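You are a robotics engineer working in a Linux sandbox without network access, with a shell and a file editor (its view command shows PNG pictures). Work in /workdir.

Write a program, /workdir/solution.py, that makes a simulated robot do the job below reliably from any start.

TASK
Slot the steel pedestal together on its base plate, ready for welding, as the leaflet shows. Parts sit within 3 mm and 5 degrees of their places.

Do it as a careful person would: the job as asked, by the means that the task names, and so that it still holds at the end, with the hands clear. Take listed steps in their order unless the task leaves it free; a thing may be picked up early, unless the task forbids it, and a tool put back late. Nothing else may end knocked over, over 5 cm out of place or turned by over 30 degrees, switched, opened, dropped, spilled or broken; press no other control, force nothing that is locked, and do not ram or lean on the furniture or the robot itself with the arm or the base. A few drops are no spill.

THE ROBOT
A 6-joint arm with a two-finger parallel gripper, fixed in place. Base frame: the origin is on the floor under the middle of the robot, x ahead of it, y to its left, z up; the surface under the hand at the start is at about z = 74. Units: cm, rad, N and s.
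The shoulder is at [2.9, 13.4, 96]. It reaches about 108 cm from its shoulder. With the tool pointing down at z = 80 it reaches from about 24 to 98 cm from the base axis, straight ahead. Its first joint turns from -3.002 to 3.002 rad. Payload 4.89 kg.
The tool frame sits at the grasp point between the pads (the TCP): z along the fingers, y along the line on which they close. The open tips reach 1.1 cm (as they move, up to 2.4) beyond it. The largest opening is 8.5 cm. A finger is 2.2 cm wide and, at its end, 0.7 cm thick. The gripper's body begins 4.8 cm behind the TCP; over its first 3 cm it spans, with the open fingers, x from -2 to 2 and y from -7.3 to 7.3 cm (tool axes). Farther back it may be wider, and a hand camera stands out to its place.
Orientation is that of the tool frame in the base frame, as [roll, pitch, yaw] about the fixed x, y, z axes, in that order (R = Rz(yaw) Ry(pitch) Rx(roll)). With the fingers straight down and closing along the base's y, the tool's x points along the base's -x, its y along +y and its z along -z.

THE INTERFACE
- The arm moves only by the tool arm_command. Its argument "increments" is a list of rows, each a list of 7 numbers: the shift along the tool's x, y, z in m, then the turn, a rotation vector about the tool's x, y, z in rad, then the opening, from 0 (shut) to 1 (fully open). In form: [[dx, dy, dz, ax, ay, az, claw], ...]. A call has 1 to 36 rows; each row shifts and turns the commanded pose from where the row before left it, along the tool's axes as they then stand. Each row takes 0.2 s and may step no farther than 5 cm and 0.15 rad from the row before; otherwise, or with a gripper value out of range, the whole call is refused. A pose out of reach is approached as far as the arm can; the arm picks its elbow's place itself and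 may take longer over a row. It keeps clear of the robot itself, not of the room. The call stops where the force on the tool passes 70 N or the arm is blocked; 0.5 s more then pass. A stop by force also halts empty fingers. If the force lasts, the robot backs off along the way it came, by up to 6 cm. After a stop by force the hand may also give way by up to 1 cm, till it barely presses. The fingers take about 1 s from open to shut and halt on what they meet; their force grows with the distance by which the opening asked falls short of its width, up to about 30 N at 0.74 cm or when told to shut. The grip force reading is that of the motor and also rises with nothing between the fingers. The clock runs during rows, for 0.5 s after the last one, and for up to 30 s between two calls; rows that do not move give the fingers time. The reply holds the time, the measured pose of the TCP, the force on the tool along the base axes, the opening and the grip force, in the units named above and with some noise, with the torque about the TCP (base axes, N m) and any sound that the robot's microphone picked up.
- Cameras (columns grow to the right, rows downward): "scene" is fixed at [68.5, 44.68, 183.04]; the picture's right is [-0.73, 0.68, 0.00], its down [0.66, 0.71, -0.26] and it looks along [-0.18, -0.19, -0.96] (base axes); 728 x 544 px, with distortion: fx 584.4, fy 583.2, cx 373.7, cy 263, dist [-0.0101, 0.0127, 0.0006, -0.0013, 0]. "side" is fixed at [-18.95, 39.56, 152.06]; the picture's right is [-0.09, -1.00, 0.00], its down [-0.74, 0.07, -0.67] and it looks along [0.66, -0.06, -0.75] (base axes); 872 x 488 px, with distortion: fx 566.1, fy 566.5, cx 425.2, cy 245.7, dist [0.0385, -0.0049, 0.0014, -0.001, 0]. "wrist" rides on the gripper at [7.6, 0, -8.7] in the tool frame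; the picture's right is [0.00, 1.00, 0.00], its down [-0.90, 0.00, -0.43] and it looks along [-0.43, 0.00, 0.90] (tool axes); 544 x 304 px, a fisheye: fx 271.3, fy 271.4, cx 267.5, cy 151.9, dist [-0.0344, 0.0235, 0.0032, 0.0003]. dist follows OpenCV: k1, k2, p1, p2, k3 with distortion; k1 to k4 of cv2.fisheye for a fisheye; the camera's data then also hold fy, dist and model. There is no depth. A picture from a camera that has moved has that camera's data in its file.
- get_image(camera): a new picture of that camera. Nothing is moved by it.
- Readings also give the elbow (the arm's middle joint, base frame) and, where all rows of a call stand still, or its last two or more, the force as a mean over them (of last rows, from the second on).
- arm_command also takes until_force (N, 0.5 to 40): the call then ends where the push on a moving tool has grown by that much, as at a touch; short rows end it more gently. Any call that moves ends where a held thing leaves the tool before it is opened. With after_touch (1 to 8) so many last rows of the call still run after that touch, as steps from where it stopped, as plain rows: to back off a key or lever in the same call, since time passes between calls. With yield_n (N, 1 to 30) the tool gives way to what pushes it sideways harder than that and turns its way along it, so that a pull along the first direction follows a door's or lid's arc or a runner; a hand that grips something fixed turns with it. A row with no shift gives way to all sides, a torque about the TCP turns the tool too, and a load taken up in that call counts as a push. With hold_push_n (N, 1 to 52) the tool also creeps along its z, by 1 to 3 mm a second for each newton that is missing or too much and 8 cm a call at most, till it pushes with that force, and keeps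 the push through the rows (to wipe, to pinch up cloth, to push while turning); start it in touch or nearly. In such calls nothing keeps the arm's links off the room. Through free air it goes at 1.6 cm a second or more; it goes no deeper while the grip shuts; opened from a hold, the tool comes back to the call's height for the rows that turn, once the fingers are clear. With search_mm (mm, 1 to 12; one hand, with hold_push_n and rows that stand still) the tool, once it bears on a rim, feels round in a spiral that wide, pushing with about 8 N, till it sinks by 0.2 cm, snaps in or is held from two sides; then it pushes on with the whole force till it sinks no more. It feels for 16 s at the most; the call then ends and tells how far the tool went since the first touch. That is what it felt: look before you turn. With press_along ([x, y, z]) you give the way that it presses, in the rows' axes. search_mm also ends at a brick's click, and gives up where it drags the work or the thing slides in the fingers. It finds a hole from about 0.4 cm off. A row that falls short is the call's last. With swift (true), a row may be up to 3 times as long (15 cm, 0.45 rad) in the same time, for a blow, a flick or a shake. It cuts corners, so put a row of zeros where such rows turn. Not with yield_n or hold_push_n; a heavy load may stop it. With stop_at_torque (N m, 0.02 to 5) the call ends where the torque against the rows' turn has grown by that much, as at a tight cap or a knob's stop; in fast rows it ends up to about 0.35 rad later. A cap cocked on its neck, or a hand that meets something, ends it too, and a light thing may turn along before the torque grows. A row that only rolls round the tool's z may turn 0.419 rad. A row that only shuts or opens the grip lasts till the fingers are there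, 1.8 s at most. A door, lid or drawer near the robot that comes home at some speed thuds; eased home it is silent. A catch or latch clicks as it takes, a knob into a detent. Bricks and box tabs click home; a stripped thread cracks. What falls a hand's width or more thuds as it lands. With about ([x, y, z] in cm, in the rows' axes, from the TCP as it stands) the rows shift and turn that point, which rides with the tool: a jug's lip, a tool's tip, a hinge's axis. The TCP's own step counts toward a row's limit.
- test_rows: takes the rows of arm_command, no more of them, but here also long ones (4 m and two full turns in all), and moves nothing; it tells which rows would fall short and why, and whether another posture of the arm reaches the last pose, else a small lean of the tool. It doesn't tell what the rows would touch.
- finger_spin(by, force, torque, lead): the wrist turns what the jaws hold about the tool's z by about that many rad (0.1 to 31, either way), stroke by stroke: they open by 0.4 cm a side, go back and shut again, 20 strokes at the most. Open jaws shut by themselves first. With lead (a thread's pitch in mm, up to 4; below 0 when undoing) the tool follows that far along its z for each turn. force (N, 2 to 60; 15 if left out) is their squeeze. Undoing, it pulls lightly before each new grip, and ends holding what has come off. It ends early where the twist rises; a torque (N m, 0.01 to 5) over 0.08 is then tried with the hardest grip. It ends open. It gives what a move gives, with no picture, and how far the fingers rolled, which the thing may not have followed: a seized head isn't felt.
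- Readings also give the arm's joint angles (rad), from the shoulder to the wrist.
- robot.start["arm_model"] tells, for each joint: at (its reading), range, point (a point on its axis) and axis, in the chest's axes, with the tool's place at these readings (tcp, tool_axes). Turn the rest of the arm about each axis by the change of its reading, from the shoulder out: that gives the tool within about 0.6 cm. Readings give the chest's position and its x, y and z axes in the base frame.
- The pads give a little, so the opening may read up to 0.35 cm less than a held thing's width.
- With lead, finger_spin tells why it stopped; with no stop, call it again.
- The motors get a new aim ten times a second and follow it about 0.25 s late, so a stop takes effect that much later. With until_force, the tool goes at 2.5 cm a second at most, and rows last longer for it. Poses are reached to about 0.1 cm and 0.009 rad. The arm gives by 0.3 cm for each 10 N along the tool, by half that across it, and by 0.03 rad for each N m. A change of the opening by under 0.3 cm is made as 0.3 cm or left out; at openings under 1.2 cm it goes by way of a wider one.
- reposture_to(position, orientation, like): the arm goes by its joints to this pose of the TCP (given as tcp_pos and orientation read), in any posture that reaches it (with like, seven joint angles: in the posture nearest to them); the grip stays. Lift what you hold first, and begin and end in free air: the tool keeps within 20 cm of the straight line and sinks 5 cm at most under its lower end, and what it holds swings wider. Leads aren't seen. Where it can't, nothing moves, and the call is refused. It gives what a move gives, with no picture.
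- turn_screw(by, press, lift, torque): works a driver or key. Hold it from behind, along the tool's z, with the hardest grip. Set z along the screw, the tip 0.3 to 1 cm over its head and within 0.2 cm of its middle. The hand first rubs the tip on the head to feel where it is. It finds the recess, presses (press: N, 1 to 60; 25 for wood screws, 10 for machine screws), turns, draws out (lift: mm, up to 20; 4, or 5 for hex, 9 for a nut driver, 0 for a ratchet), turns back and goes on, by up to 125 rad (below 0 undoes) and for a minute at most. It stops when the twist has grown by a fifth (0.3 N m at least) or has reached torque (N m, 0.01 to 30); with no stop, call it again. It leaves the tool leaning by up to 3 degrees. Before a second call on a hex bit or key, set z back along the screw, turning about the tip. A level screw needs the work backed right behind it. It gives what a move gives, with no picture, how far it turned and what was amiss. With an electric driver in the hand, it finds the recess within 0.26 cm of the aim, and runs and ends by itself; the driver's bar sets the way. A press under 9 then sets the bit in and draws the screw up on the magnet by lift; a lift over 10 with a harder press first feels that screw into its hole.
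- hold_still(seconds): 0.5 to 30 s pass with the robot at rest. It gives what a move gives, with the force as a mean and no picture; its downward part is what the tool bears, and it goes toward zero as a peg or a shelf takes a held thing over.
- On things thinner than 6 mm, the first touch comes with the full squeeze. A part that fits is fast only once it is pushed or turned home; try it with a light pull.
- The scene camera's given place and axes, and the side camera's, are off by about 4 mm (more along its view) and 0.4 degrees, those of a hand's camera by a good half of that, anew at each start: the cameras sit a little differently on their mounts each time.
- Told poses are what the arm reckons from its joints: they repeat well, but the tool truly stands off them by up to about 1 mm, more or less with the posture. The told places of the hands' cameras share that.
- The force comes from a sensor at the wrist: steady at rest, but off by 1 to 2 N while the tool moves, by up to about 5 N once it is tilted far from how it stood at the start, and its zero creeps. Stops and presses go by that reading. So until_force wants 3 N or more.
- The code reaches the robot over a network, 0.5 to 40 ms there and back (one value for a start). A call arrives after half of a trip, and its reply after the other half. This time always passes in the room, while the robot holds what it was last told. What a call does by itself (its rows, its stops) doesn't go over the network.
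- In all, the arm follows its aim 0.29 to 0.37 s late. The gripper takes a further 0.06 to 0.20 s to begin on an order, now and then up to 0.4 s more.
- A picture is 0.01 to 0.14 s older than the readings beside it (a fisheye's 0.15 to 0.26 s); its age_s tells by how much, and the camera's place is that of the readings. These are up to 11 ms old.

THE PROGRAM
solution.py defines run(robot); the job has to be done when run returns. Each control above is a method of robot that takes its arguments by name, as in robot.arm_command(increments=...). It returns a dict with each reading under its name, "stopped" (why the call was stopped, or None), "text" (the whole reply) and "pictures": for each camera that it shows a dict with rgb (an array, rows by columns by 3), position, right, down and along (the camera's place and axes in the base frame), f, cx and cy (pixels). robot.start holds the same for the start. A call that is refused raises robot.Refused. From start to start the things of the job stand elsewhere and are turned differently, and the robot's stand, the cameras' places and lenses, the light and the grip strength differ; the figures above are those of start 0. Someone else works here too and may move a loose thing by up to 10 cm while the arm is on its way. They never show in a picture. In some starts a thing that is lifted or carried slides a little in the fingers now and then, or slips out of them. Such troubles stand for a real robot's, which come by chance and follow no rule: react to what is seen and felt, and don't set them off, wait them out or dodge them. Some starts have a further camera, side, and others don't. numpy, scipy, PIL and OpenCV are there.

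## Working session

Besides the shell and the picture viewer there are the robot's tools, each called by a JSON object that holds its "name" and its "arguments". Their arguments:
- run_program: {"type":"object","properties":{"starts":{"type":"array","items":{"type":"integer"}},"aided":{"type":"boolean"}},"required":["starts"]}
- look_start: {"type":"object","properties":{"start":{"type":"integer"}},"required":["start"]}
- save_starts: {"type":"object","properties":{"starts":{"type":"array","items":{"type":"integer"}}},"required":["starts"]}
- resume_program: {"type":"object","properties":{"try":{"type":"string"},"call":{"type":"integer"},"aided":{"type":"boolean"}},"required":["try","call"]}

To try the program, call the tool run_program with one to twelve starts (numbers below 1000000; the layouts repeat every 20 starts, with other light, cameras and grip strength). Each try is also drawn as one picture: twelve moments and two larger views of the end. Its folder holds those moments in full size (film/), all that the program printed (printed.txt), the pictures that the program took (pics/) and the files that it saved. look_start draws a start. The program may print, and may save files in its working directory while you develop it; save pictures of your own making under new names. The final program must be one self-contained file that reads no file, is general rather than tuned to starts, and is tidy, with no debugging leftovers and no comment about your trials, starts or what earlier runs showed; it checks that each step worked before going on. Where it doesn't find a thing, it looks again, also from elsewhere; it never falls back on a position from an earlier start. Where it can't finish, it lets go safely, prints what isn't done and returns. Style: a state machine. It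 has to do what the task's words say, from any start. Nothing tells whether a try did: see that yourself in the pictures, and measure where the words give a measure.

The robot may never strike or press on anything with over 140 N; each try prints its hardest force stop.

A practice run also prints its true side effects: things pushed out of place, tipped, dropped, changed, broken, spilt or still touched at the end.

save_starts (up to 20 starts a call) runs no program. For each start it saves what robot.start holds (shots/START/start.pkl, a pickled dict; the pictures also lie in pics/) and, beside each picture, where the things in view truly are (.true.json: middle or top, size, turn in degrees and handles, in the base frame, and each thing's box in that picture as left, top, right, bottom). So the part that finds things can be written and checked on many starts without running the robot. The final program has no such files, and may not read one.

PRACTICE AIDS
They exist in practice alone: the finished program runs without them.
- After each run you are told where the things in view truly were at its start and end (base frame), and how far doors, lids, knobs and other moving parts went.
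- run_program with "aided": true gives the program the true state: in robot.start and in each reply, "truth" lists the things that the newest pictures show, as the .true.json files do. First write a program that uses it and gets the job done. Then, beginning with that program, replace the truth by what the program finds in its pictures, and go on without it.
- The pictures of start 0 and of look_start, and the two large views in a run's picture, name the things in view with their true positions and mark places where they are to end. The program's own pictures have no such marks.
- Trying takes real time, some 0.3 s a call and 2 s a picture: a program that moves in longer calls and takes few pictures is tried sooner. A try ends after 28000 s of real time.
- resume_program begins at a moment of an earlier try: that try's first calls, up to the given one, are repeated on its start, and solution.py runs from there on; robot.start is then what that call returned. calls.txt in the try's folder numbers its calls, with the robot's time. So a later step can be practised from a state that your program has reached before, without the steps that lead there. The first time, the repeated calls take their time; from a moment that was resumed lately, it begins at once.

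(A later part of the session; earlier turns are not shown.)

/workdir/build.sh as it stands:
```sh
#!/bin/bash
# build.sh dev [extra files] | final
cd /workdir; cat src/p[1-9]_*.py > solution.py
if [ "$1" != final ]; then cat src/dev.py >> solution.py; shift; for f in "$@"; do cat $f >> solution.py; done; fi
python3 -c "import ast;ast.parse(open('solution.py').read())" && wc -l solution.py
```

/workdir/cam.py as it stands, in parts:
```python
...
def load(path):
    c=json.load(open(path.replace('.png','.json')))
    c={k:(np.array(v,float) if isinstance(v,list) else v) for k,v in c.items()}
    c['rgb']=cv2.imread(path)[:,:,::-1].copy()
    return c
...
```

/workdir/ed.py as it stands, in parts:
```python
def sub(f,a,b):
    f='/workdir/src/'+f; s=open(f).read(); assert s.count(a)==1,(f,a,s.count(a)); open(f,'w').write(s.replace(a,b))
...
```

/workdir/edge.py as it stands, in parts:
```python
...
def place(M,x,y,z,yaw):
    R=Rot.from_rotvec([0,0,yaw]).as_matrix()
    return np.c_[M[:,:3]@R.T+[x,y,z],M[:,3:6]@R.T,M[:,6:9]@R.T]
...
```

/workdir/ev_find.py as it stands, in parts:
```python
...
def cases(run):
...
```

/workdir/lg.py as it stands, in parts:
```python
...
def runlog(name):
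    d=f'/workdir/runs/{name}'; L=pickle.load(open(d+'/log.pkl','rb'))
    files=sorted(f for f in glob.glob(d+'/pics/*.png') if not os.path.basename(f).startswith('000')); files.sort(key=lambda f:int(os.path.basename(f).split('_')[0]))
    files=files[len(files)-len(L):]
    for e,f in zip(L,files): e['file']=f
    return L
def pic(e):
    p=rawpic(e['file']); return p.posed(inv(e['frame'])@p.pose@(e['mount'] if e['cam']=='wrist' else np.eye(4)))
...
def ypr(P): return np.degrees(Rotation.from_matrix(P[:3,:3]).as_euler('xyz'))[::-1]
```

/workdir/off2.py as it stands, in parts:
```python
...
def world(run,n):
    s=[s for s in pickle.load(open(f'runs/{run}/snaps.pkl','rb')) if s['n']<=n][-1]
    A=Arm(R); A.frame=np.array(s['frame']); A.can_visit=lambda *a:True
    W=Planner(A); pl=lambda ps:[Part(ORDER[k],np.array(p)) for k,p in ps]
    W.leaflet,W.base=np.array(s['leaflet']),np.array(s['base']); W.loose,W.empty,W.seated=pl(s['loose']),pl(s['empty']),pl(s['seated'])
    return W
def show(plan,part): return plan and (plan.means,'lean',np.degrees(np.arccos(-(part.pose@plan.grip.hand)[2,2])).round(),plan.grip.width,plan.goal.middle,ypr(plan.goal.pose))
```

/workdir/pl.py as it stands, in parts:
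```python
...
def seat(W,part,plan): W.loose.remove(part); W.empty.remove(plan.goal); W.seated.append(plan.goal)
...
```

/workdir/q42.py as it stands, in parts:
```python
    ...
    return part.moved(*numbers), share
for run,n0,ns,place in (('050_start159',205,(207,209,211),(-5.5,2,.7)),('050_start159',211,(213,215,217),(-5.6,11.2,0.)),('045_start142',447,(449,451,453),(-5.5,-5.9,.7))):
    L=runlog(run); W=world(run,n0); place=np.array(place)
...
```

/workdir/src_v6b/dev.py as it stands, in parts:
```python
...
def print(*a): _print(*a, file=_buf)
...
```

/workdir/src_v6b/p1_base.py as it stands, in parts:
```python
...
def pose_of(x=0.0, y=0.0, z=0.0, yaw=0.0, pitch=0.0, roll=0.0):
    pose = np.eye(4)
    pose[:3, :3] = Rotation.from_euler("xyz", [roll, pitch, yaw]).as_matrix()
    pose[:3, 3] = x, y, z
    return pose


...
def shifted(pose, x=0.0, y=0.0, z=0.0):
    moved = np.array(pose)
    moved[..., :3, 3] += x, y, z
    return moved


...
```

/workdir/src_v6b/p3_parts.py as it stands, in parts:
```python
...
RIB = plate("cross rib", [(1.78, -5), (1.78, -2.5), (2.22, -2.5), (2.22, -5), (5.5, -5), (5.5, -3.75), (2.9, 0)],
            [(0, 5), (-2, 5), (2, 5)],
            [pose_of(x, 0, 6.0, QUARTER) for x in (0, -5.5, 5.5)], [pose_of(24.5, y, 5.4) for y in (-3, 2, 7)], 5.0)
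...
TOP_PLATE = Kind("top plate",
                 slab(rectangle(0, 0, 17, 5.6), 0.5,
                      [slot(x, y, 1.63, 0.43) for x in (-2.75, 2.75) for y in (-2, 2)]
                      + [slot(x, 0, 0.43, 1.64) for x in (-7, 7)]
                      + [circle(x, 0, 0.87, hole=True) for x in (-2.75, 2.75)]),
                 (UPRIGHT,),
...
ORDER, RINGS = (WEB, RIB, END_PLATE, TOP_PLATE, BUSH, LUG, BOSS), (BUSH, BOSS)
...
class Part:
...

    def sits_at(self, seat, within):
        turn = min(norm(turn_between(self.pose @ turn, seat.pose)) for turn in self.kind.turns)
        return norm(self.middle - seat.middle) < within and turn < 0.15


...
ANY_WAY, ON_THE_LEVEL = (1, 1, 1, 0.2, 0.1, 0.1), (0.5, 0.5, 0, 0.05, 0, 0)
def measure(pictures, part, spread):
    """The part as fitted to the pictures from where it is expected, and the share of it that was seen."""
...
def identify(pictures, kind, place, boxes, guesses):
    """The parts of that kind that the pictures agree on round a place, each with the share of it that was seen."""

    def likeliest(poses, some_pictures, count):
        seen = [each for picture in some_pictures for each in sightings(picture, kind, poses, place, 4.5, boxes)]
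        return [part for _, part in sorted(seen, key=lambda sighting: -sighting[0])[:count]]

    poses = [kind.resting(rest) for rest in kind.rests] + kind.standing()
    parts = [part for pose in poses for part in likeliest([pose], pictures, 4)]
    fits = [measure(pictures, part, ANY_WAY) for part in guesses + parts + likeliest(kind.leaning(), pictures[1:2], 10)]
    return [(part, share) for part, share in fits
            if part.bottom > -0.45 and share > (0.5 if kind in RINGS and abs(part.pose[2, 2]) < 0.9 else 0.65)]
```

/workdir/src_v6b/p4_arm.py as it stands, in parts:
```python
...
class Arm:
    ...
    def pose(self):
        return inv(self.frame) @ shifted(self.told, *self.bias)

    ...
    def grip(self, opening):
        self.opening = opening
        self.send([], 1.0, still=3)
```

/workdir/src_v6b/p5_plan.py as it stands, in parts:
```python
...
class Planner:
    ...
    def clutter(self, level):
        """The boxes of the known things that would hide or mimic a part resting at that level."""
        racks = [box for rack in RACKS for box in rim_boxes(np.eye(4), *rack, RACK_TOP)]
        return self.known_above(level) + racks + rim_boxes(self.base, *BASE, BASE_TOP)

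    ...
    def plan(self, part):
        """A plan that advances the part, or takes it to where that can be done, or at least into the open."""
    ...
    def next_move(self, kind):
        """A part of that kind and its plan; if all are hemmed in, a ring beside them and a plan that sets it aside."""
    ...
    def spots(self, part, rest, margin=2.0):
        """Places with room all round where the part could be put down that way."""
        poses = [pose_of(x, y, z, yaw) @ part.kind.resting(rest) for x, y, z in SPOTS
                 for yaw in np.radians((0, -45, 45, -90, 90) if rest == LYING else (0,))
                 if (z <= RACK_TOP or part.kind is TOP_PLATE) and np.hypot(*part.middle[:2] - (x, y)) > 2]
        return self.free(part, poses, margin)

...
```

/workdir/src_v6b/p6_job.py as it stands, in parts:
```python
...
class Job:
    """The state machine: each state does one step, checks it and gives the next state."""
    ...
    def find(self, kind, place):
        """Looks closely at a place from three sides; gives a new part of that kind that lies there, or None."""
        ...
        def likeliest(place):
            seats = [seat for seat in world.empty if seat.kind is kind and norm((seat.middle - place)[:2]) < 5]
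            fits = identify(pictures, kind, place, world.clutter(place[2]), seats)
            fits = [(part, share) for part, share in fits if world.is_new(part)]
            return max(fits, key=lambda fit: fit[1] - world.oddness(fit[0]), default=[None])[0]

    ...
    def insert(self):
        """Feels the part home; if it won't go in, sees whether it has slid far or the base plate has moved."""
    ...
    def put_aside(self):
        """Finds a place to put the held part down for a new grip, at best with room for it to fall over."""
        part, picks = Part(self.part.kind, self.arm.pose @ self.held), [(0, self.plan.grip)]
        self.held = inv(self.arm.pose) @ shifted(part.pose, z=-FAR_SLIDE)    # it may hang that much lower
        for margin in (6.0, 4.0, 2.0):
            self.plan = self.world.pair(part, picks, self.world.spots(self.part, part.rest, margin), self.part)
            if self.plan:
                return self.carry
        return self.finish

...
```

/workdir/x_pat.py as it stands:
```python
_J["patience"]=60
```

```bash
cd /workdir && python3 sm.py 050_start157 | cut -c1-170; grep -n "top plate" runs/050_start157/full.txt | head -40 | cut -c1-120; cat src/p4_arm.py
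```

```text
##### 050_start157 w1 w1(sl2.0) r1 r1 r1 p1 p1 p6[0.01,0.17] b1 b1 l6[0.0,0.18] l1 | scans 46 exam 24 base ['([-0.06, 0.07], 0.5)'] maxF 13.8 left ['corner boss', 'corner
  222 NOTE injected drop of top plate at row 13/20
  230   found top plate [0.24, -11.02, 0.25] [7.0, -0.0, -0.0] err [-0.06, -0.04, -0.12] tilt 0
  231   plan  lean 0 w 5.6 to [0.02, 0.01, 6.25] roll 0.0
  238 trouble: the part is not between the fingers
  244   found top plate [0.26, -11.02, 0.25] [7.6, -0.0, -0.0] err [-0.01, -0.11, -0.12] tilt 0
  245   plan  lean 0 w 5.6 to [0.02, 0.01, 6.25] roll 0.0
  251    [265] t=529.8  at [-3.5, -11.53, 2.84] F [-1.2, -0.6, 3.2] M [-0.03, -0.04, -0.01] w 0.
  252 trouble: the part is not between the fingers
  258   found top plate [0.31, -10.99, 0.25] [7.9, -0.0, 0.0] err [0.01, -0.07, -0.12] tilt 0
  259   plan  lean 0 w 5.6 to [0.02, 0.01, 6.25] roll 0.0
  266 NOTE injected drop of top plate at row 6/10
  279   found top plate [-3.76, -9.1, 0.8] [1.2, -0.1, 11.4] err [-0.09, -0.06, -0.08] tilt 11
  280   plan  lean 11 w 5.6 to [0.02, 0.01, 6.25] roll 0.0
  377 NOTE injected drop of lifting lug at row 12/23
  385   found lifting lug [4.87, -11.52, 0.2] [128.4, 0.0, 90.0] err [-0.03, 0.03, -0.07] tilt 90
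  386   plan  lean 0 w 3.8 to [40.9, -10.0, 1.6] roll 90.0
  394 trouble: stopped in row 10: the held thing left the tool; the commanded pose is now the me
  413   found lifting lug [20.74, -10.94, 1.6] [109.5, -0.0, 90.0] err [-0.05, 0.02, -0.07] tilt 90
  414   plan  lean 0 w 3.0 to [40.9, -10.0, 1.6] roll 90.0
  430   found lifting lug [40.91, -10.09, 1.6] [89.4, -0.0, 90.0] err [-0.0, 0.02, -0.07] tilt 90
  431   plan scoop lean 90 w 0.4 to [6.94, 0.12, 7.9] roll 0.0
  616 NOTE search aborted
215:     plan ('top plate [29.5, -11.0, 2.65] ypr [0.0, 0.0, 0.0]', ('', 'pick', '[31.2, -11.0, 3.8] lean 0 twist 40', '
216:== approach top plate call 224 t=406.3 w=1.28
219:== grasp top plate call 226 t=411.1 w=7.16
221:== carry top plate call 230 t=418.1 w=5.6
222:NOTE injected drop of top plate at row 13/20
225:== recover top plate call 232 t=424.7 w=0.0
230:     find ('top plate', [1.6, -7.2, 0.7], 'top plate [0.24, -11.02, 0.25] ypr [7.0, -0.0, -0.0]', 'TRUE-exp [-0.06, 
231:     plan ('top plate [0.24, -11.02, 0.25] ypr [7.0, -0.0, -0.0]', ('', 'pick', '[-3.5, -11.5, 2.0] lean 0 twist 79'
232:== approach top plate call 241 t=435.4 w=8.48
235:== grasp top plate call 243 t=467.2 w=6.6
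239:== recover top plate call 248 t=476.1 w=0.0
244:     find ('top plate', [-3.6, -11.5, 0.7], 'top plate [0.26, -11.02, 0.25] ypr [7.6, -0.0, -0.0]', 'TRUE-exp [-0.01
245:     plan ('top plate [0.26, -11.02, 0.25] ypr [7.6, -0.0, -0.0]', ('', 'pick', '[-3.5, -11.5, 2.0] lean 0 twist 78'
246:== approach top plate call 257 t=487.2 w=8.48
249:== grasp top plate call 259 t=519.9 w=6.6
253:== recover top plate call 265 t=529.8 w=0.0
258:     find ('top plate', [-3.5, -11.5, 0.7], 'top plate [0.31, -10.99, 0.25] ypr [7.9, -0.0, 0.0]', 'TRUE-exp [0.01, 
259:     plan ('top plate [0.31, -10.99, 0.25] ypr [7.9, -0.0, 0.0]', ('', 'pick', '[-6.6, -12.0, 2.0] lean 0 twist 83',
260:== approach top plate call 274 t=540.6 w=8.53
263:== grasp top plate call 276 t=575.0 w=6.6
265:== carry top plate call 282 t=586.0 w=5.6
266:NOTE injected drop of top plate at row 6/10
269:== recover top plate call 284 t=591.1 w=0.0
274:     find ('top plate', [-7.0, -0.0, 0.7], None, 'TRUE-exp [3.13, -9.15, 0.28] at [-3.85, -9.15, 0.73] yaw -44.0 til
279:     find ('top plate', [0.2, -11.0, -0.0], 'top plate [-3.76, -9.1, 0.8] ypr [1.2, -0.1, 11.4]', 'TRUE-exp [-0.09, 
280:     plan ('top plate [-3.76, -9.1, 0.8] ypr [1.2, -0.1, 11.4]', ('', 'pick', '[-2.1, -9.4, 2.5] lean 11 twist 82', 
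281:== approach top plate call 299 t=636.4 w=8.48
284:== grasp top plate call 301 t=669.6 w=6.56
286:== carry top plate call 309 t=682.7 w=5.6
290:== insert top plate call 311 t=685.2 w=5.6
298:     PROBE top plate True off [0.01, 0.17, 0.01] touches 6 slide 0.01
299:== release top plate call 338 t=726.6 w=5.6


# ---------------------------------------------------------------- the arm

WRIST_CAMERA, WRIST_VIEW = np.array([7.6, 0, -8.7]), np.array([-0.43, 0, 0.9])
FIRST_AXIS, SHOULDER_OFFSET = np.array([6.0, 0, 96]), 13.4
UPPER_ARM, FOREARM, WRIST_LINK, HAND_LENGTH = 42.5, 39.2, 10.0, 24.2


class Trouble(Exception):
    """A step did not go as planned."""


def row_between(a, b):
    return [*(inv(a) @ b)[:3, 3] / 100, *turn_between(a, b)]


class Arm:
    """The robot's arm and cameras, spoken to in the work frame."""

    def __init__(self, robot):
        self.robot = robot
        self.reading = robot.start
        self.frame = pose_of(z=BENCH_HEIGHT)
        self.mount = np.eye(4)
        self.bias = np.zeros(3)
        self.eyes = []
        self.aim = self.pose
        self.opening = min(self.width, FULL_OPENING)
        self.fixed_cameras = [name for name in robot.start["pictures"] if name != "wrist"]

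    @property
    def told(self):
        return pose_of(*self.reading["tcp_pos"], *self.reading["orientation"][::-1])

    @property
    def pose(self):
        return inv(self.frame) @ shifted(self.told, *self.bias)

    @property
    def width(self):
        return self.reading["width"]

    @property
    def force(self):
        return self.reading["contact_force"] @ self.frame[:3, :3]

    def rebase(self, change):
        self.frame = self.frame @ change
        self.aim = inv(change) @ self.aim

    # ---- what it can reach

    def posture(self, poses):
        """The first joint's angle, how far out from and over the shoulder the forearm ends, the last joint's angle."""
        poses = self.frame @ poses
        x, y, z = (poses[..., :3, i] for i in range(3))
        wrist = poses[..., :3, 3] - HAND_LENGTH * z - FIRST_AXIS
        bearing = (np.arctan2(wrist[..., 1], wrist[..., 0])
                   - np.arcsin(np.minimum(1, SHOULDER_OFFSET / norm(wrist[..., :2], axis=-1))))
        outward = np.stack([np.cos(bearing), np.sin(bearing), 0 * bearing], -1)
        link = np.cross(np.cross([0, 0, 1], outward), z)
        end = wrist + WRIST_LINK * link / (norm(link, axis=-1, keepdims=True) + 1e-9)
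        return bearing, (end * outward).sum(-1), end[..., 2], np.arctan2(-(link * y).sum(-1), (link * x).sum(-1))

    def twist(self, poses):
        return self.posture(poses)[3]

    def reaches(self, poses):
        """Whether the arm gets there without folding up, or leaning back so far that it meets the robot's body."""
        bearing, out, up, twist = self.posture(poses)
        span = np.hypot(out, up).clip(1)
        spread = np.arccos(np.clip((UPPER_ARM ** 2 + span ** 2 - FOREARM ** 2) / (2 * UPPER_ARM * span), -1, 1))
        elbow = UPPER_ARM * np.cos(np.arctan2(up, out) + spread)
        return (out > 10) & (span > 16.5) & (span < 78.5) & (elbow > 26 * bearing - 32) & (abs(twist) < 2.85)

    def turning(self, start, goal, shares):
        """Poses that far from start to goal, turned the way round that the last joint allows."""
        roll = self.twist(goal) - self.twist(start)
        swing = turn_between(start, goal @ pose_of(yaw=-roll))
        poses = start + np.multiply.outer(shares, goal - start)
        turns = Rotation.from_rotvec(np.outer(shares, swing)) * Rotation.from_rotvec(np.outer(shares, [0, 0, roll]))
        poses[:, :3, :3] = start[:3, :3] @ turns.as_matrix()
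        return poses

    def can_visit(self, *goals):
        """Asks the robot whether it could go through these poses."""
        poses = [self.aim]
        for goal in goals:
            poses += list(self.turning(poses[-1], goal, np.arange(1, 6) / 5))
        rows = [[*map(float, row_between(a, b)), 0.0] for a, b in zip(poses, poses[1:])]
        try:
            return not self.robot.test_rows(increments=rows).get("would fall short")
        except self.robot.Refused:
            return False

    # ---- seeing

    def picture(self, data):
        picture = Picture(data)
        return picture.posed(inv(self.frame) @ picture.pose)

    def look(self, camera="wrist"):
        data = self.robot.get_image(camera=camera)["pictures"][camera]
        picture = self.picture(data)
        if camera != "wrist":
            return picture
        self.eyes.append((self.told, np.array(data["position"])))
        return picture.posed(picture.pose @ self.mount)

    def find_bias(self):
        """How far the TCP's readings lie, sideways, from where the wrist camera's places put it."""
        terms = np.vstack([np.c_[told[:2, :3], np.eye(2)] for told, _ in self.eyes] + [[0, 0, 1, 0, 0]])
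        gaps = np.concatenate([eye[:2] - told[:2, 3] for told, eye in self.eyes] + [WRIST_CAMERA[2:]])
        self.bias[:2] = np.linalg.lstsq(terms, gaps, rcond=None)[0][3:]

    # ---- moving

    def send(self, goals, step, still=0, **options):
        """Runs rows through these poses; gives why they were stopped, or None."""
        rows, claw = [], float(np.clip(self.opening / FULL_OPENING, 0, 1))
        for goal in goals:
            for pose in poses_between(self.aim, goal, step):
                rows.append([*map(float, row_between(self.aim, pose)), claw])
                self.aim = pose
        rows += [[0.0] * 6 + [claw]] * still
        for first in range(0, len(rows), 36):
            try:
                self.reading = self.robot.arm_command(increments=rows[first:first + 36], **options)
            except self.robot.Refused as refusal:
                self.aim = self.pose
                raise Trouble(refusal)
            if self.reading["stopped"]:
                self.aim = self.pose
                return self.reading["stopped"]
        return None

    def move(self, *goals, step=4.0, still=0):
        """Goes through free air by way of these poses."""
        stopped = self.send(goals, step, still)
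        pose = self.pose
        gap, turn = self.aim[:3, 3] - pose[:3, 3], turn_between(pose, self.aim)
        if stopped or norm(gap) > 2.0 or norm(turn) > 0.2:
            self.aim = pose
            raise Trouble(stopped or "the arm fell short of its aim")
        self.aim = shifted(pose, *np.clip(gap, -0.07, 0.07))
        self.aim[:3, :3] = pose[:3, :3] @ Rotation.from_rotvec(np.clip(turn, -0.005, 0.005)).as_matrix()

    def feel(self, goal, force, step=0.25):
        """Goes slowly toward a pose; tells whether a touch stopped it."""
        stopped = self.send([goal], step, until_force=force)
        if stopped and "left the tool" in stopped:
            raise Trouble(stopped)
        return bool(stopped)

    def settle(self, goal, height=0.15):
        """Corrects what the last move left between the hand and this pose."""
        for _ in range(3):
            turned = norm(turn_between(self.pose, goal)) > 0.006
            if not turned and (abs(self.pose - goal)[:3, 3] < (0.045, 0.045, height)).all():
                break
            self.aim = self.pose if turned else shifted(self.aim, *(self.pose - self.aim)[:3, 3])
            self.move(goal, still=1)

    def grip(self, opening):
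        self.opening = opening
        self.send([], 1.0, still=3)
```

```bash
cd /workdir && sed -n 232,266p runs/050_start157/full.txt | cut -c1-200; ls runs/050_start157 | head; sed -n '244,249p;260,266p' runs/050_start157/calls.txt | cut -c1-250; grep -h "hardest\|force stop" -r runs/050_start157/*.txt | head
```

```text
== approach top plate call 241 t=435.4 w=8.48
   [243] pic wrist tcp [-3.52, -11.51, 6.53] TRUE-exp [-0.06, -0.04, -0.12] at [0.18, -11.06, 0.13] yaw -38.0 tilt 0
     fit_edges ([-0.037, 0.031, -0.0, 0.001, -0.0, -0.0], 1.0)
== grasp top plate call 243 t=467.2 w=6.6
   [246] t=473.1 5 at [-3.55, -11.45, 2.08] F [-0.3, -0.3, 0.3] M [0.07, -0.04, 0.03] w 6.6 | r 11: F
   [248] t=476.1  at [-3.56, -11.46, 2.85] F [-0.3, 1.0, 0.2] M [-0.03, -0.12, 0.0] w 0.0 | r 1: the held thing left the tool
trouble: the part is not between the fingers
== recover top plate call 248 t=476.1 w=0.0
== examine  call 250 t=479.1 w=1.0 lead 1.00 [-3.6, -11.5, 0.7]
   [252] pic wrist tcp [-5.36, -12.87, 12.84] 
   [254] pic wrist tcp [-3.55, -13.69, 12.86] 
   [256] pic wrist tcp [-1.76, -12.84, 12.88] 
     find ('top plate', [-3.6, -11.5, 0.7], 'top plate [0.26, -11.02, 0.25] ypr [7.6, -0.0, -0.0]', 'TRUE-exp [-0.01, -0.11, -0.12] at [0.25, -11.13, 0.13] yaw -37.0 tilt 0')
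     plan ('top plate [0.26, -11.02, 0.25] ypr [7.6, -0.0, -0.0]', ('', 'pick', '[-3.5, -11.5, 2.0] lean 0 twist 78', 'w', 5.6, 'tips', [-3.8, 0.0, -0.48], 'to', 'top plate [0.02, 0.01, 6.25] ypr [-0.
== approach top plate call 257 t=487.2 w=8.48
   [259] pic wrist tcp [-3.53, -11.5, 6.5] TRUE-exp [-0.01, -0.11, -0.12] at [0.25, -11.13, 0.13] yaw -37.0 tilt 0
     fit_edges ([-0.019, 0.042, -0.0, 0.0, 0.0, -0.0], 1.0)
== grasp top plate call 259 t=519.9 w=6.6
   [262] t=525.9 5 at [-3.53, -11.5, 1.9] F [-1.1, -1.2, 0.0] M [0.03, -0.03, 0.0] w 6.6 | r 12: F
   [265] t=529.8  at [-3.5, -11.53, 2.84] F [-1.2, -0.6, 3.2] M [-0.03, -0.04, -0.01] w 0.0 | r 1: the force on the tool passed its limit at 70 N (the readings are from after the stop)
trouble: the part is not between the fingers
== recover top plate call 265 t=529.8 w=0.0
== examine  call 267 t=532.6 w=1.0 lead 1.00 [-3.5, -11.5, 0.7]
   [269] pic wrist tcp [-5.28, -12.95, 12.88] 
   [271] pic wrist tcp [-3.49, -13.76, 12.88] 
   [273] pic wrist tcp [-1.74, -12.97, 12.9] 
     find ('top plate', [-3.5, -11.5, 0.7], 'top plate [0.31, -10.99, 0.25] ypr [7.9, -0.0, 0.0]', 'TRUE-exp [0.01, -0.07, -0.12] at [0.32, -11.06, 0.13] yaw -37.0 tilt 0')
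     plan ('top plate [0.31, -10.99, 0.25] ypr [7.9, -0.0, 0.0]', ('', 'pick', '[-6.6, -12.0, 2.0] lean 0 twist 83', 'w', 5.6, 'tips', [-7.0, 0.0, -0.48], 'to', 'top plate [0.02, 0.01, 6.25] ypr [-0.0
== approach top plate call 274 t=540.6 w=8.53
   [276] pic wrist tcp [-6.64, -12.0, 6.54] TRUE-exp [0.01, -0.07, -0.12] at [0.32, -11.06, 0.13] yaw -37.0 tilt 0
     fit_edges ([-0.058, 0.028, 0.0, -0.001, -0.0, 0.0], 1.0)
== grasp top plate call 276 t=575.0 w=6.6
   [279] t=581.6 5 at [-6.65, -11.89, 1.69] F [-0.5, -0.6, 1.1] M [0.01, -0.03, 0.01] w 6.6 | r 14: F
== carry top plate call 282 t=586.0 w=5.6
NOTE injected drop of top plate at row 6/10
calls.txt
film
film.png
full.txt
log.pkl
pics
printed.txt
snaps.pkl
solution.py
244 468.4 s arm_command
245 470.3 s arm_command
246 473.1 s arm_command
247 474.2 s arm_command
248 476.1 s arm_command
249 477.6 s arm_command
260 521.1 s arm_command
261 523.0 s arm_command
262 525.9 s arm_command
263 527.0 s arm_command
264 528.1 s arm_command
265 529.8 s arm_command
266 531.1 s arm_command
```

```bash
cd /workdir && export OMP_NUM_THREADS=1 && cat ed.py && cat > e1.py <<'EOF'
exec(open('ed.py').read())
sub('p3_parts.py','''    def sits_at(self, seat, within):''','''    def snagged(self):
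        """For a seat: how its part may hang, if it is a cross rib that has fallen into the slot of one web only."""
        return [Part(RIB, self.pose @ pose_of(5.8 * side, 0, -1.45, pitch=0.44 * side) @ pose_of(z=2.5))
                for side in (-1, 1) if self.kind is RIB]

    def sits_at(self, seat, within):''')
sub('p3_parts.py','''    return [(part, share) for part, share in fits
            if part.bottom''','''    if kind not in RINGS:
        fits += [measure(pictures, part, ANY_WAY) for part, share in fits if 0.45 < share < 0.7]
    return [(part, share) for part, share in fits
            if part.bottom''')
sub('p6_job.py','''            seats = [seat for seat in world.empty if seat.kind is kind and norm((seat.middle - place)[:2]) < 5]
            fits = identify(pictures, kind, place, world.clutter(place[2]), seats)
''','''            guesses = [guess for seat in world.empty if seat.kind is kind for guess in (seat, *seat.snagged())
                       if norm((guess.middle - place)[:2]) < 7]
            fits = identify(pictures, kind, place, world.clutter(place[2]), guesses)
''')
sub('p6_job.py','''        part, picks = Part(self.part.kind, self.arm.pose @ self.held), [(0, self.plan.grip)]
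''','''        part, picks = self.part, [(0, self.plan.grip)]
        part.pose = self.arm.pose @ self.held
''')
sub('p6_job.py','''self.world.spots(self.part, part.rest, margin), self.part)''','''self.world.spots(part, part.rest, margin), part)''')
EOF
python3 e1.py && cat > q45.py <<'EOF'
exec(open('ev_find.py').read().split("if __name__")[0])
if __name__=='__main__':
    runs=[os.path.basename(r) for r in sorted(glob.glob('runs/0[2345]*'))]
    C=[c for r in runs for c in cases(r) if c[3] not in ('corner boss','wide bush') and os.path.exists(f'runs/{r}/snaps.pkl')]
    C=[c for c in C if c[0][:3]>=sys.argv[1]]
    print(len(C),sum(c[5] for c in C),flush=True)
    import collections; N=collections.Counter()
    for r in Pool(2).imap(one,C):
        if r:
            N[r[0],r[-1]]+=1
            if r[0] in('BAD','miss') or r[0]=='ok' and not r[-1]: print(*r,flush=True)
    print(N)
EOF
time timeout 570 python3 q45.py 045
```

```text
def sub(f,a,b):
    f='/workdir/src/'+f; s=open(f).read(); assert s.count(a)==1,(f,a,s.count(a)); open(f,'w').write(s.replace(a,b))
def between(f,a,b,new):
    g='/workdir/src/'+f; s=open(g).read(); i=s.index(a); j=s.index(b,i) if b else len(s); open(g,'w').write(s[:i]+new+s[j:])
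292 171
BAD 045_start137 539 end plate [  1.02 -14.71  -1.08] 180 0 True
BAD 045_start137 561 end plate [ -4.01 -10.87  -3.88] 90 5 True
BAD 045_start137 583 end plate [-4.7  -5.56 -3.86] 90 0 True
BAD 045_start137 731 end plate [-39.01 -12.5   -3.38] 90 0 True
BAD 045_start137 765 end plate [-38.99 -17.63  -3.34] 90 0 True
BAD 045_start137 800 end plate [-39.01 -12.62  -3.32] 90 0 True
BAD 045_start137 831 end plate [-38.98 -17.66  -3.31] 90 0 True
BAD 045_start137 866 end plate [-39.02 -12.55  -3.32] 90 0 True
BAD 045_start137 903 end plate [-39.04 -17.52  -3.4 ] 90 0 True
BAD 045_start137 934 end plate [-39.09 -12.62  -3.3 ] 90 0 True
BAD 045_start137 968 end plate [-39.02 -17.61  -3.29] 90 0 True
BAD 045_start137 999 end plate [-38.98 -12.6   -3.3 ] 90 0 True
BAD 045_start137 1035 end plate [-39.19 -17.6   -3.32] 90 0 True
BAD 045_start137 1070 end plate [-39.02 -12.62  -3.34] 90 0 True
BAD 045_start137 1101 end plate [-39.01 -17.69  -3.24] 90 0 True
BAD 045_start137 1135 end plate [-39.02 -12.67  -3.35] 90 0 True
BAD 045_start137 1270 end plate [-39.38 -17.53  -3.32] 90 0 True
BAD 045_start137 1302 end plate [-38.95 -12.64  -3.28] 90 0 True
BAD 045_start137 1333 end plate [-39.   -17.6   -3.26] 90 0 True
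BAD 045_start137 1367 end plate [-39.08 -12.57  -3.33] 90 0 True
BAD 045_start137 1397 end plate [-5.89 -1.59 -2.81] 90 10 True
BAD 045_start137 1414 end plate [-5.85 -1.09 -2.83] 90 10 True
BAD 045_start137 1542 end plate [-39.57 -12.55  -4.18] 90 0 True
miss 045_start137 1764 end plate [-14.5 -13.1   0.2] 90 False
BAD 045_start137 1848 end plate [18.49 -9.07 -3.47] 90 21 True
miss 045_start140 466 lifting lug [-8.7 -1.4  2.9] 11 False
BAD 045_start140 494 lifting lug [-4.81  0.66 -2.2 ] 11 21 False
miss 045_start140 576 lifting lug [-8.7 -1.4  2.9] 11 False
miss 045_start140 650 lifting lug [-8.7 -1.4  2.9] 11 False
miss 045_start140 658 lifting lug [-8.7 -1.4  2.9] 11 False
ok 045_start142 447 cross rib [-0.09 -0.   -0.04] 24 24 False
ok 045_start142 471 cross rib [-0.11 -0.   -0.05] 24 24 False
ok 045_start142 477 cross rib [-0.12  0.02 -0.12] 24 24 False
real	9m30.019s
user	0m1.985s
sys	0m0.214s
```

```bash
cd /workdir && export OMP_NUM_THREADS=1 && cat > e1.py <<'EOF'
exec(open('ed.py').read())
sub('p3_parts.py','''    if kind not in RINGS:
        fits += [measure(pictures, part, ANY_WAY) for part, share in fits if 0.45 < share < 0.7]
''','')
EOF
python3 e1.py && cat > q46.py <<'EOF'
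exec(open('off2.py').read())
for run,n0,ns,place in (('050_start159',205,(207,209,211),(-5.5,2,.7)),('050_start159',211,(213,215,217),(-5.6,11.2,0.)),('045_start142',447,(449,451,453),(-5.5,0,.7))):
    E=[e for e in runlog(run) if e['n'] in ns]
    J=Job.__new__(Job); W=J.world=world(run,n0); J.view=lambda *a:[pic(e) for e in E]
    p=J.find(RIB,np.array(place)); print(run,p and (p.middle,ypr(p.pose)))
    if p:
        W.loose.insert(0,p); q,plan=W.next_move(RIB); print('  ',q is p,show(plan,q),plan.grip.tips[:3,3])
# top plate put aside
S=pickle.load(open('runs/050_start165/snaps.pkl','rb')); s=[s for s in S if len(s['seated'])==7][-1]; W=world('050_start165',s['n'])
J=Job.__new__(Job); J.world=W; J.part,J.plan=W.next_move(TOP_PLATE); J.held=inv(J.plan.grip.hand)
class A: pose=shifted(J.plan.goal.pose@J.plan.grip.hand,z=5)
J.arm=A; print(J.put_aside().__name__,J.plan and J.plan.goal.middle)
EOF
python3 q46.py
```

```text
050_start159 (array([-5.522,  5.622,  4.553]), array([89.703, 25.095, -0.268]))
   True ('grasp', 'lean', np.float64(25.0), 0.4, array([-5.5, -0. ,  3.5]), array([90.,  0.,  0.])) [ 0.   0.  -3.2]
050_start159 (array([-5.513,  5.65 ,  4.572]), array([89.612, 25.27 , -0.407]))
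   True ('grasp', 'lean', np.float64(25.0), 0.4, array([-5.5, -0. ,  3.5]), array([90.,  0.,  0.])) [ 0.   0.  -3.2]
045_start142 (array([-5.478, -5.871,  4.523]), array([ 91.095, -24.216,  -0.355]))
   True ('grasp', 'lean', np.float64(24.0), 0.4, array([-5.5, -0. ,  3.5]), array([90.,  0.,  0.])) [ 0.   0.  -3.2]
carry [ 29.5  -11.     2.65]
```

```bash
cd /workdir && cat mkres.py x_stop.py && python3 mkres.py 050_start159 205 && ./build.sh dev x_pat.py x_stop.py x_res.py
```

```text
"""mkres.py RUN CALL : writes x_res.py with the last snapshot at or before CALL"""
import pickle,sys
S=[s for s in pickle.load(open(f'runs/{sys.argv[1]}/snaps.pkl','rb')) if s['n']<=int(sys.argv[2])]
s=[x for x in S if x['n']==S[-1]['n']][0]
open('x_res.py','w').write(f'\n_J["resume"] = {s!r}\n'); print('resume at call',s['n'],'loose',len(s['loose']),'seated',len(s['seated']),'leads',len(s['leads']))

_ch = Job.choose
def _choose(self):
    if len(self.world.seated) > len(_J["resume"]["seated"]) or self.arm.robot.n > _J["resume"]["n"] + 110: raise _Abort
    return _ch(self)
Job.choose = _choose
resume at call 205 loose 11 seated 4 leads 62
1830 solution.py
```

{"name": "resume_program", "arguments": {"try": "050_start159", "call": 205, "aided": true}}

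```text
start 159: the program ran to its end; ended at 460 s after 26 calls; force stops 0; side effects: none; picture: runs/051_start159/film.png
truly, at the start (base frame, cm): long web middle [27.6, 64.4, 77.7], turned -45.0 degrees; long web middle [24.0, 60.8, 77.7], turned -45.0 degrees; cross rib middle [64.7, 27.2, 76.9], turned -45.0 degrees; cross rib middle [61.2, 23.7, 76.9], turned -45.0 degrees; cross rib middle [57.6, 20.2, 76.9], turned -45.0 degrees; end plate middle [15.5, 59.4, 77.4], turned -45.0 degrees; end plate middle [22.6, 52.3, 77.4], turned -45.0 degrees; slotted top plate middle [55.5, 11.0, 76.6], turned -45.0 degrees; wide bush middle [51.4, 44.9, 75.2], turned 41.0 degrees; wide bush middle [77.2, 35.1, 75.2], turned -169.0 degrees; lifting lug middle [11.7, 54.1, 76.8], turned -45.0 degrees; lifting lug middle [17.3, 48.4, 76.8], turned -45.0 degrees; corner boss middle [49.7, 5.3, 75.2], turned 100.0 degrees; corner boss middle [81.3, 10.8, 75.2], turned -133.0 degrees; corner boss middle [58.2, 39.0, 75.2], turned 166.0 degrees; corner boss middle [79.6, 6.0, 75.2], turned 156.0 degrees
truly, at the end (base frame, cm): long web middle [41.0, 38.2, 77.3], turned -45.0 degrees; long web middle [43.8, 41.0, 77.3], turned -45.0 degrees; cross rib middle [38.5, 43.5, 77.5], turned 45.0 degrees; cross rib middle [42.4, 39.6, 77.5], turned 45.0 degrees; cross rib middle [46.3, 35.7, 77.5], turned 45.0 degrees; end plate middle [15.5, 59.4, 77.4], turned -45.0 degrees; end plate middle [22.6, 52.3, 77.4], turned -45.0 degrees; slotted top plate middle [55.5, 11.0, 76.6], turned -45.0 degrees; wide bush middle [51.4, 44.9, 75.2], turned 41.0 degrees; wide bush middle [77.2, 35.1, 75.2], turned -169.0 degrees; lifting lug middle [11.7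, 54.1, 76.8], turned -45.0 degrees; lifting lug middle [17.3, 48.4, 76.8], turned -45.0 degrees; corner boss middle [49.7, 5.3, 75.2], turned 100.0 degrees; corner boss middle [81.3, 10.8, 75.2], turned -133.0 degrees; corner boss middle [58.2, 39.0, 75.2], turned 166.0 degrees; corner boss middle [79.6, 6.0, 75.2], turned 156.0 degrees
END real 84 s; calls 231 pics 6 left ['end plate', 'end plate', 'top plate', 'wide bush', 'wide bush', 'lifting lug', 'lifting lug
```

```bash
cd /workdir && rm -rf src_v6c && cp -r src src_v6c && ./build.sh final && awk 'length>120' solution.py | wc -l && cp solution.py final_v6c.py && grep -n "_J\b\|truth\|pickle\|open(" solution.py | head
```

```text
1723 solution.py
0
```

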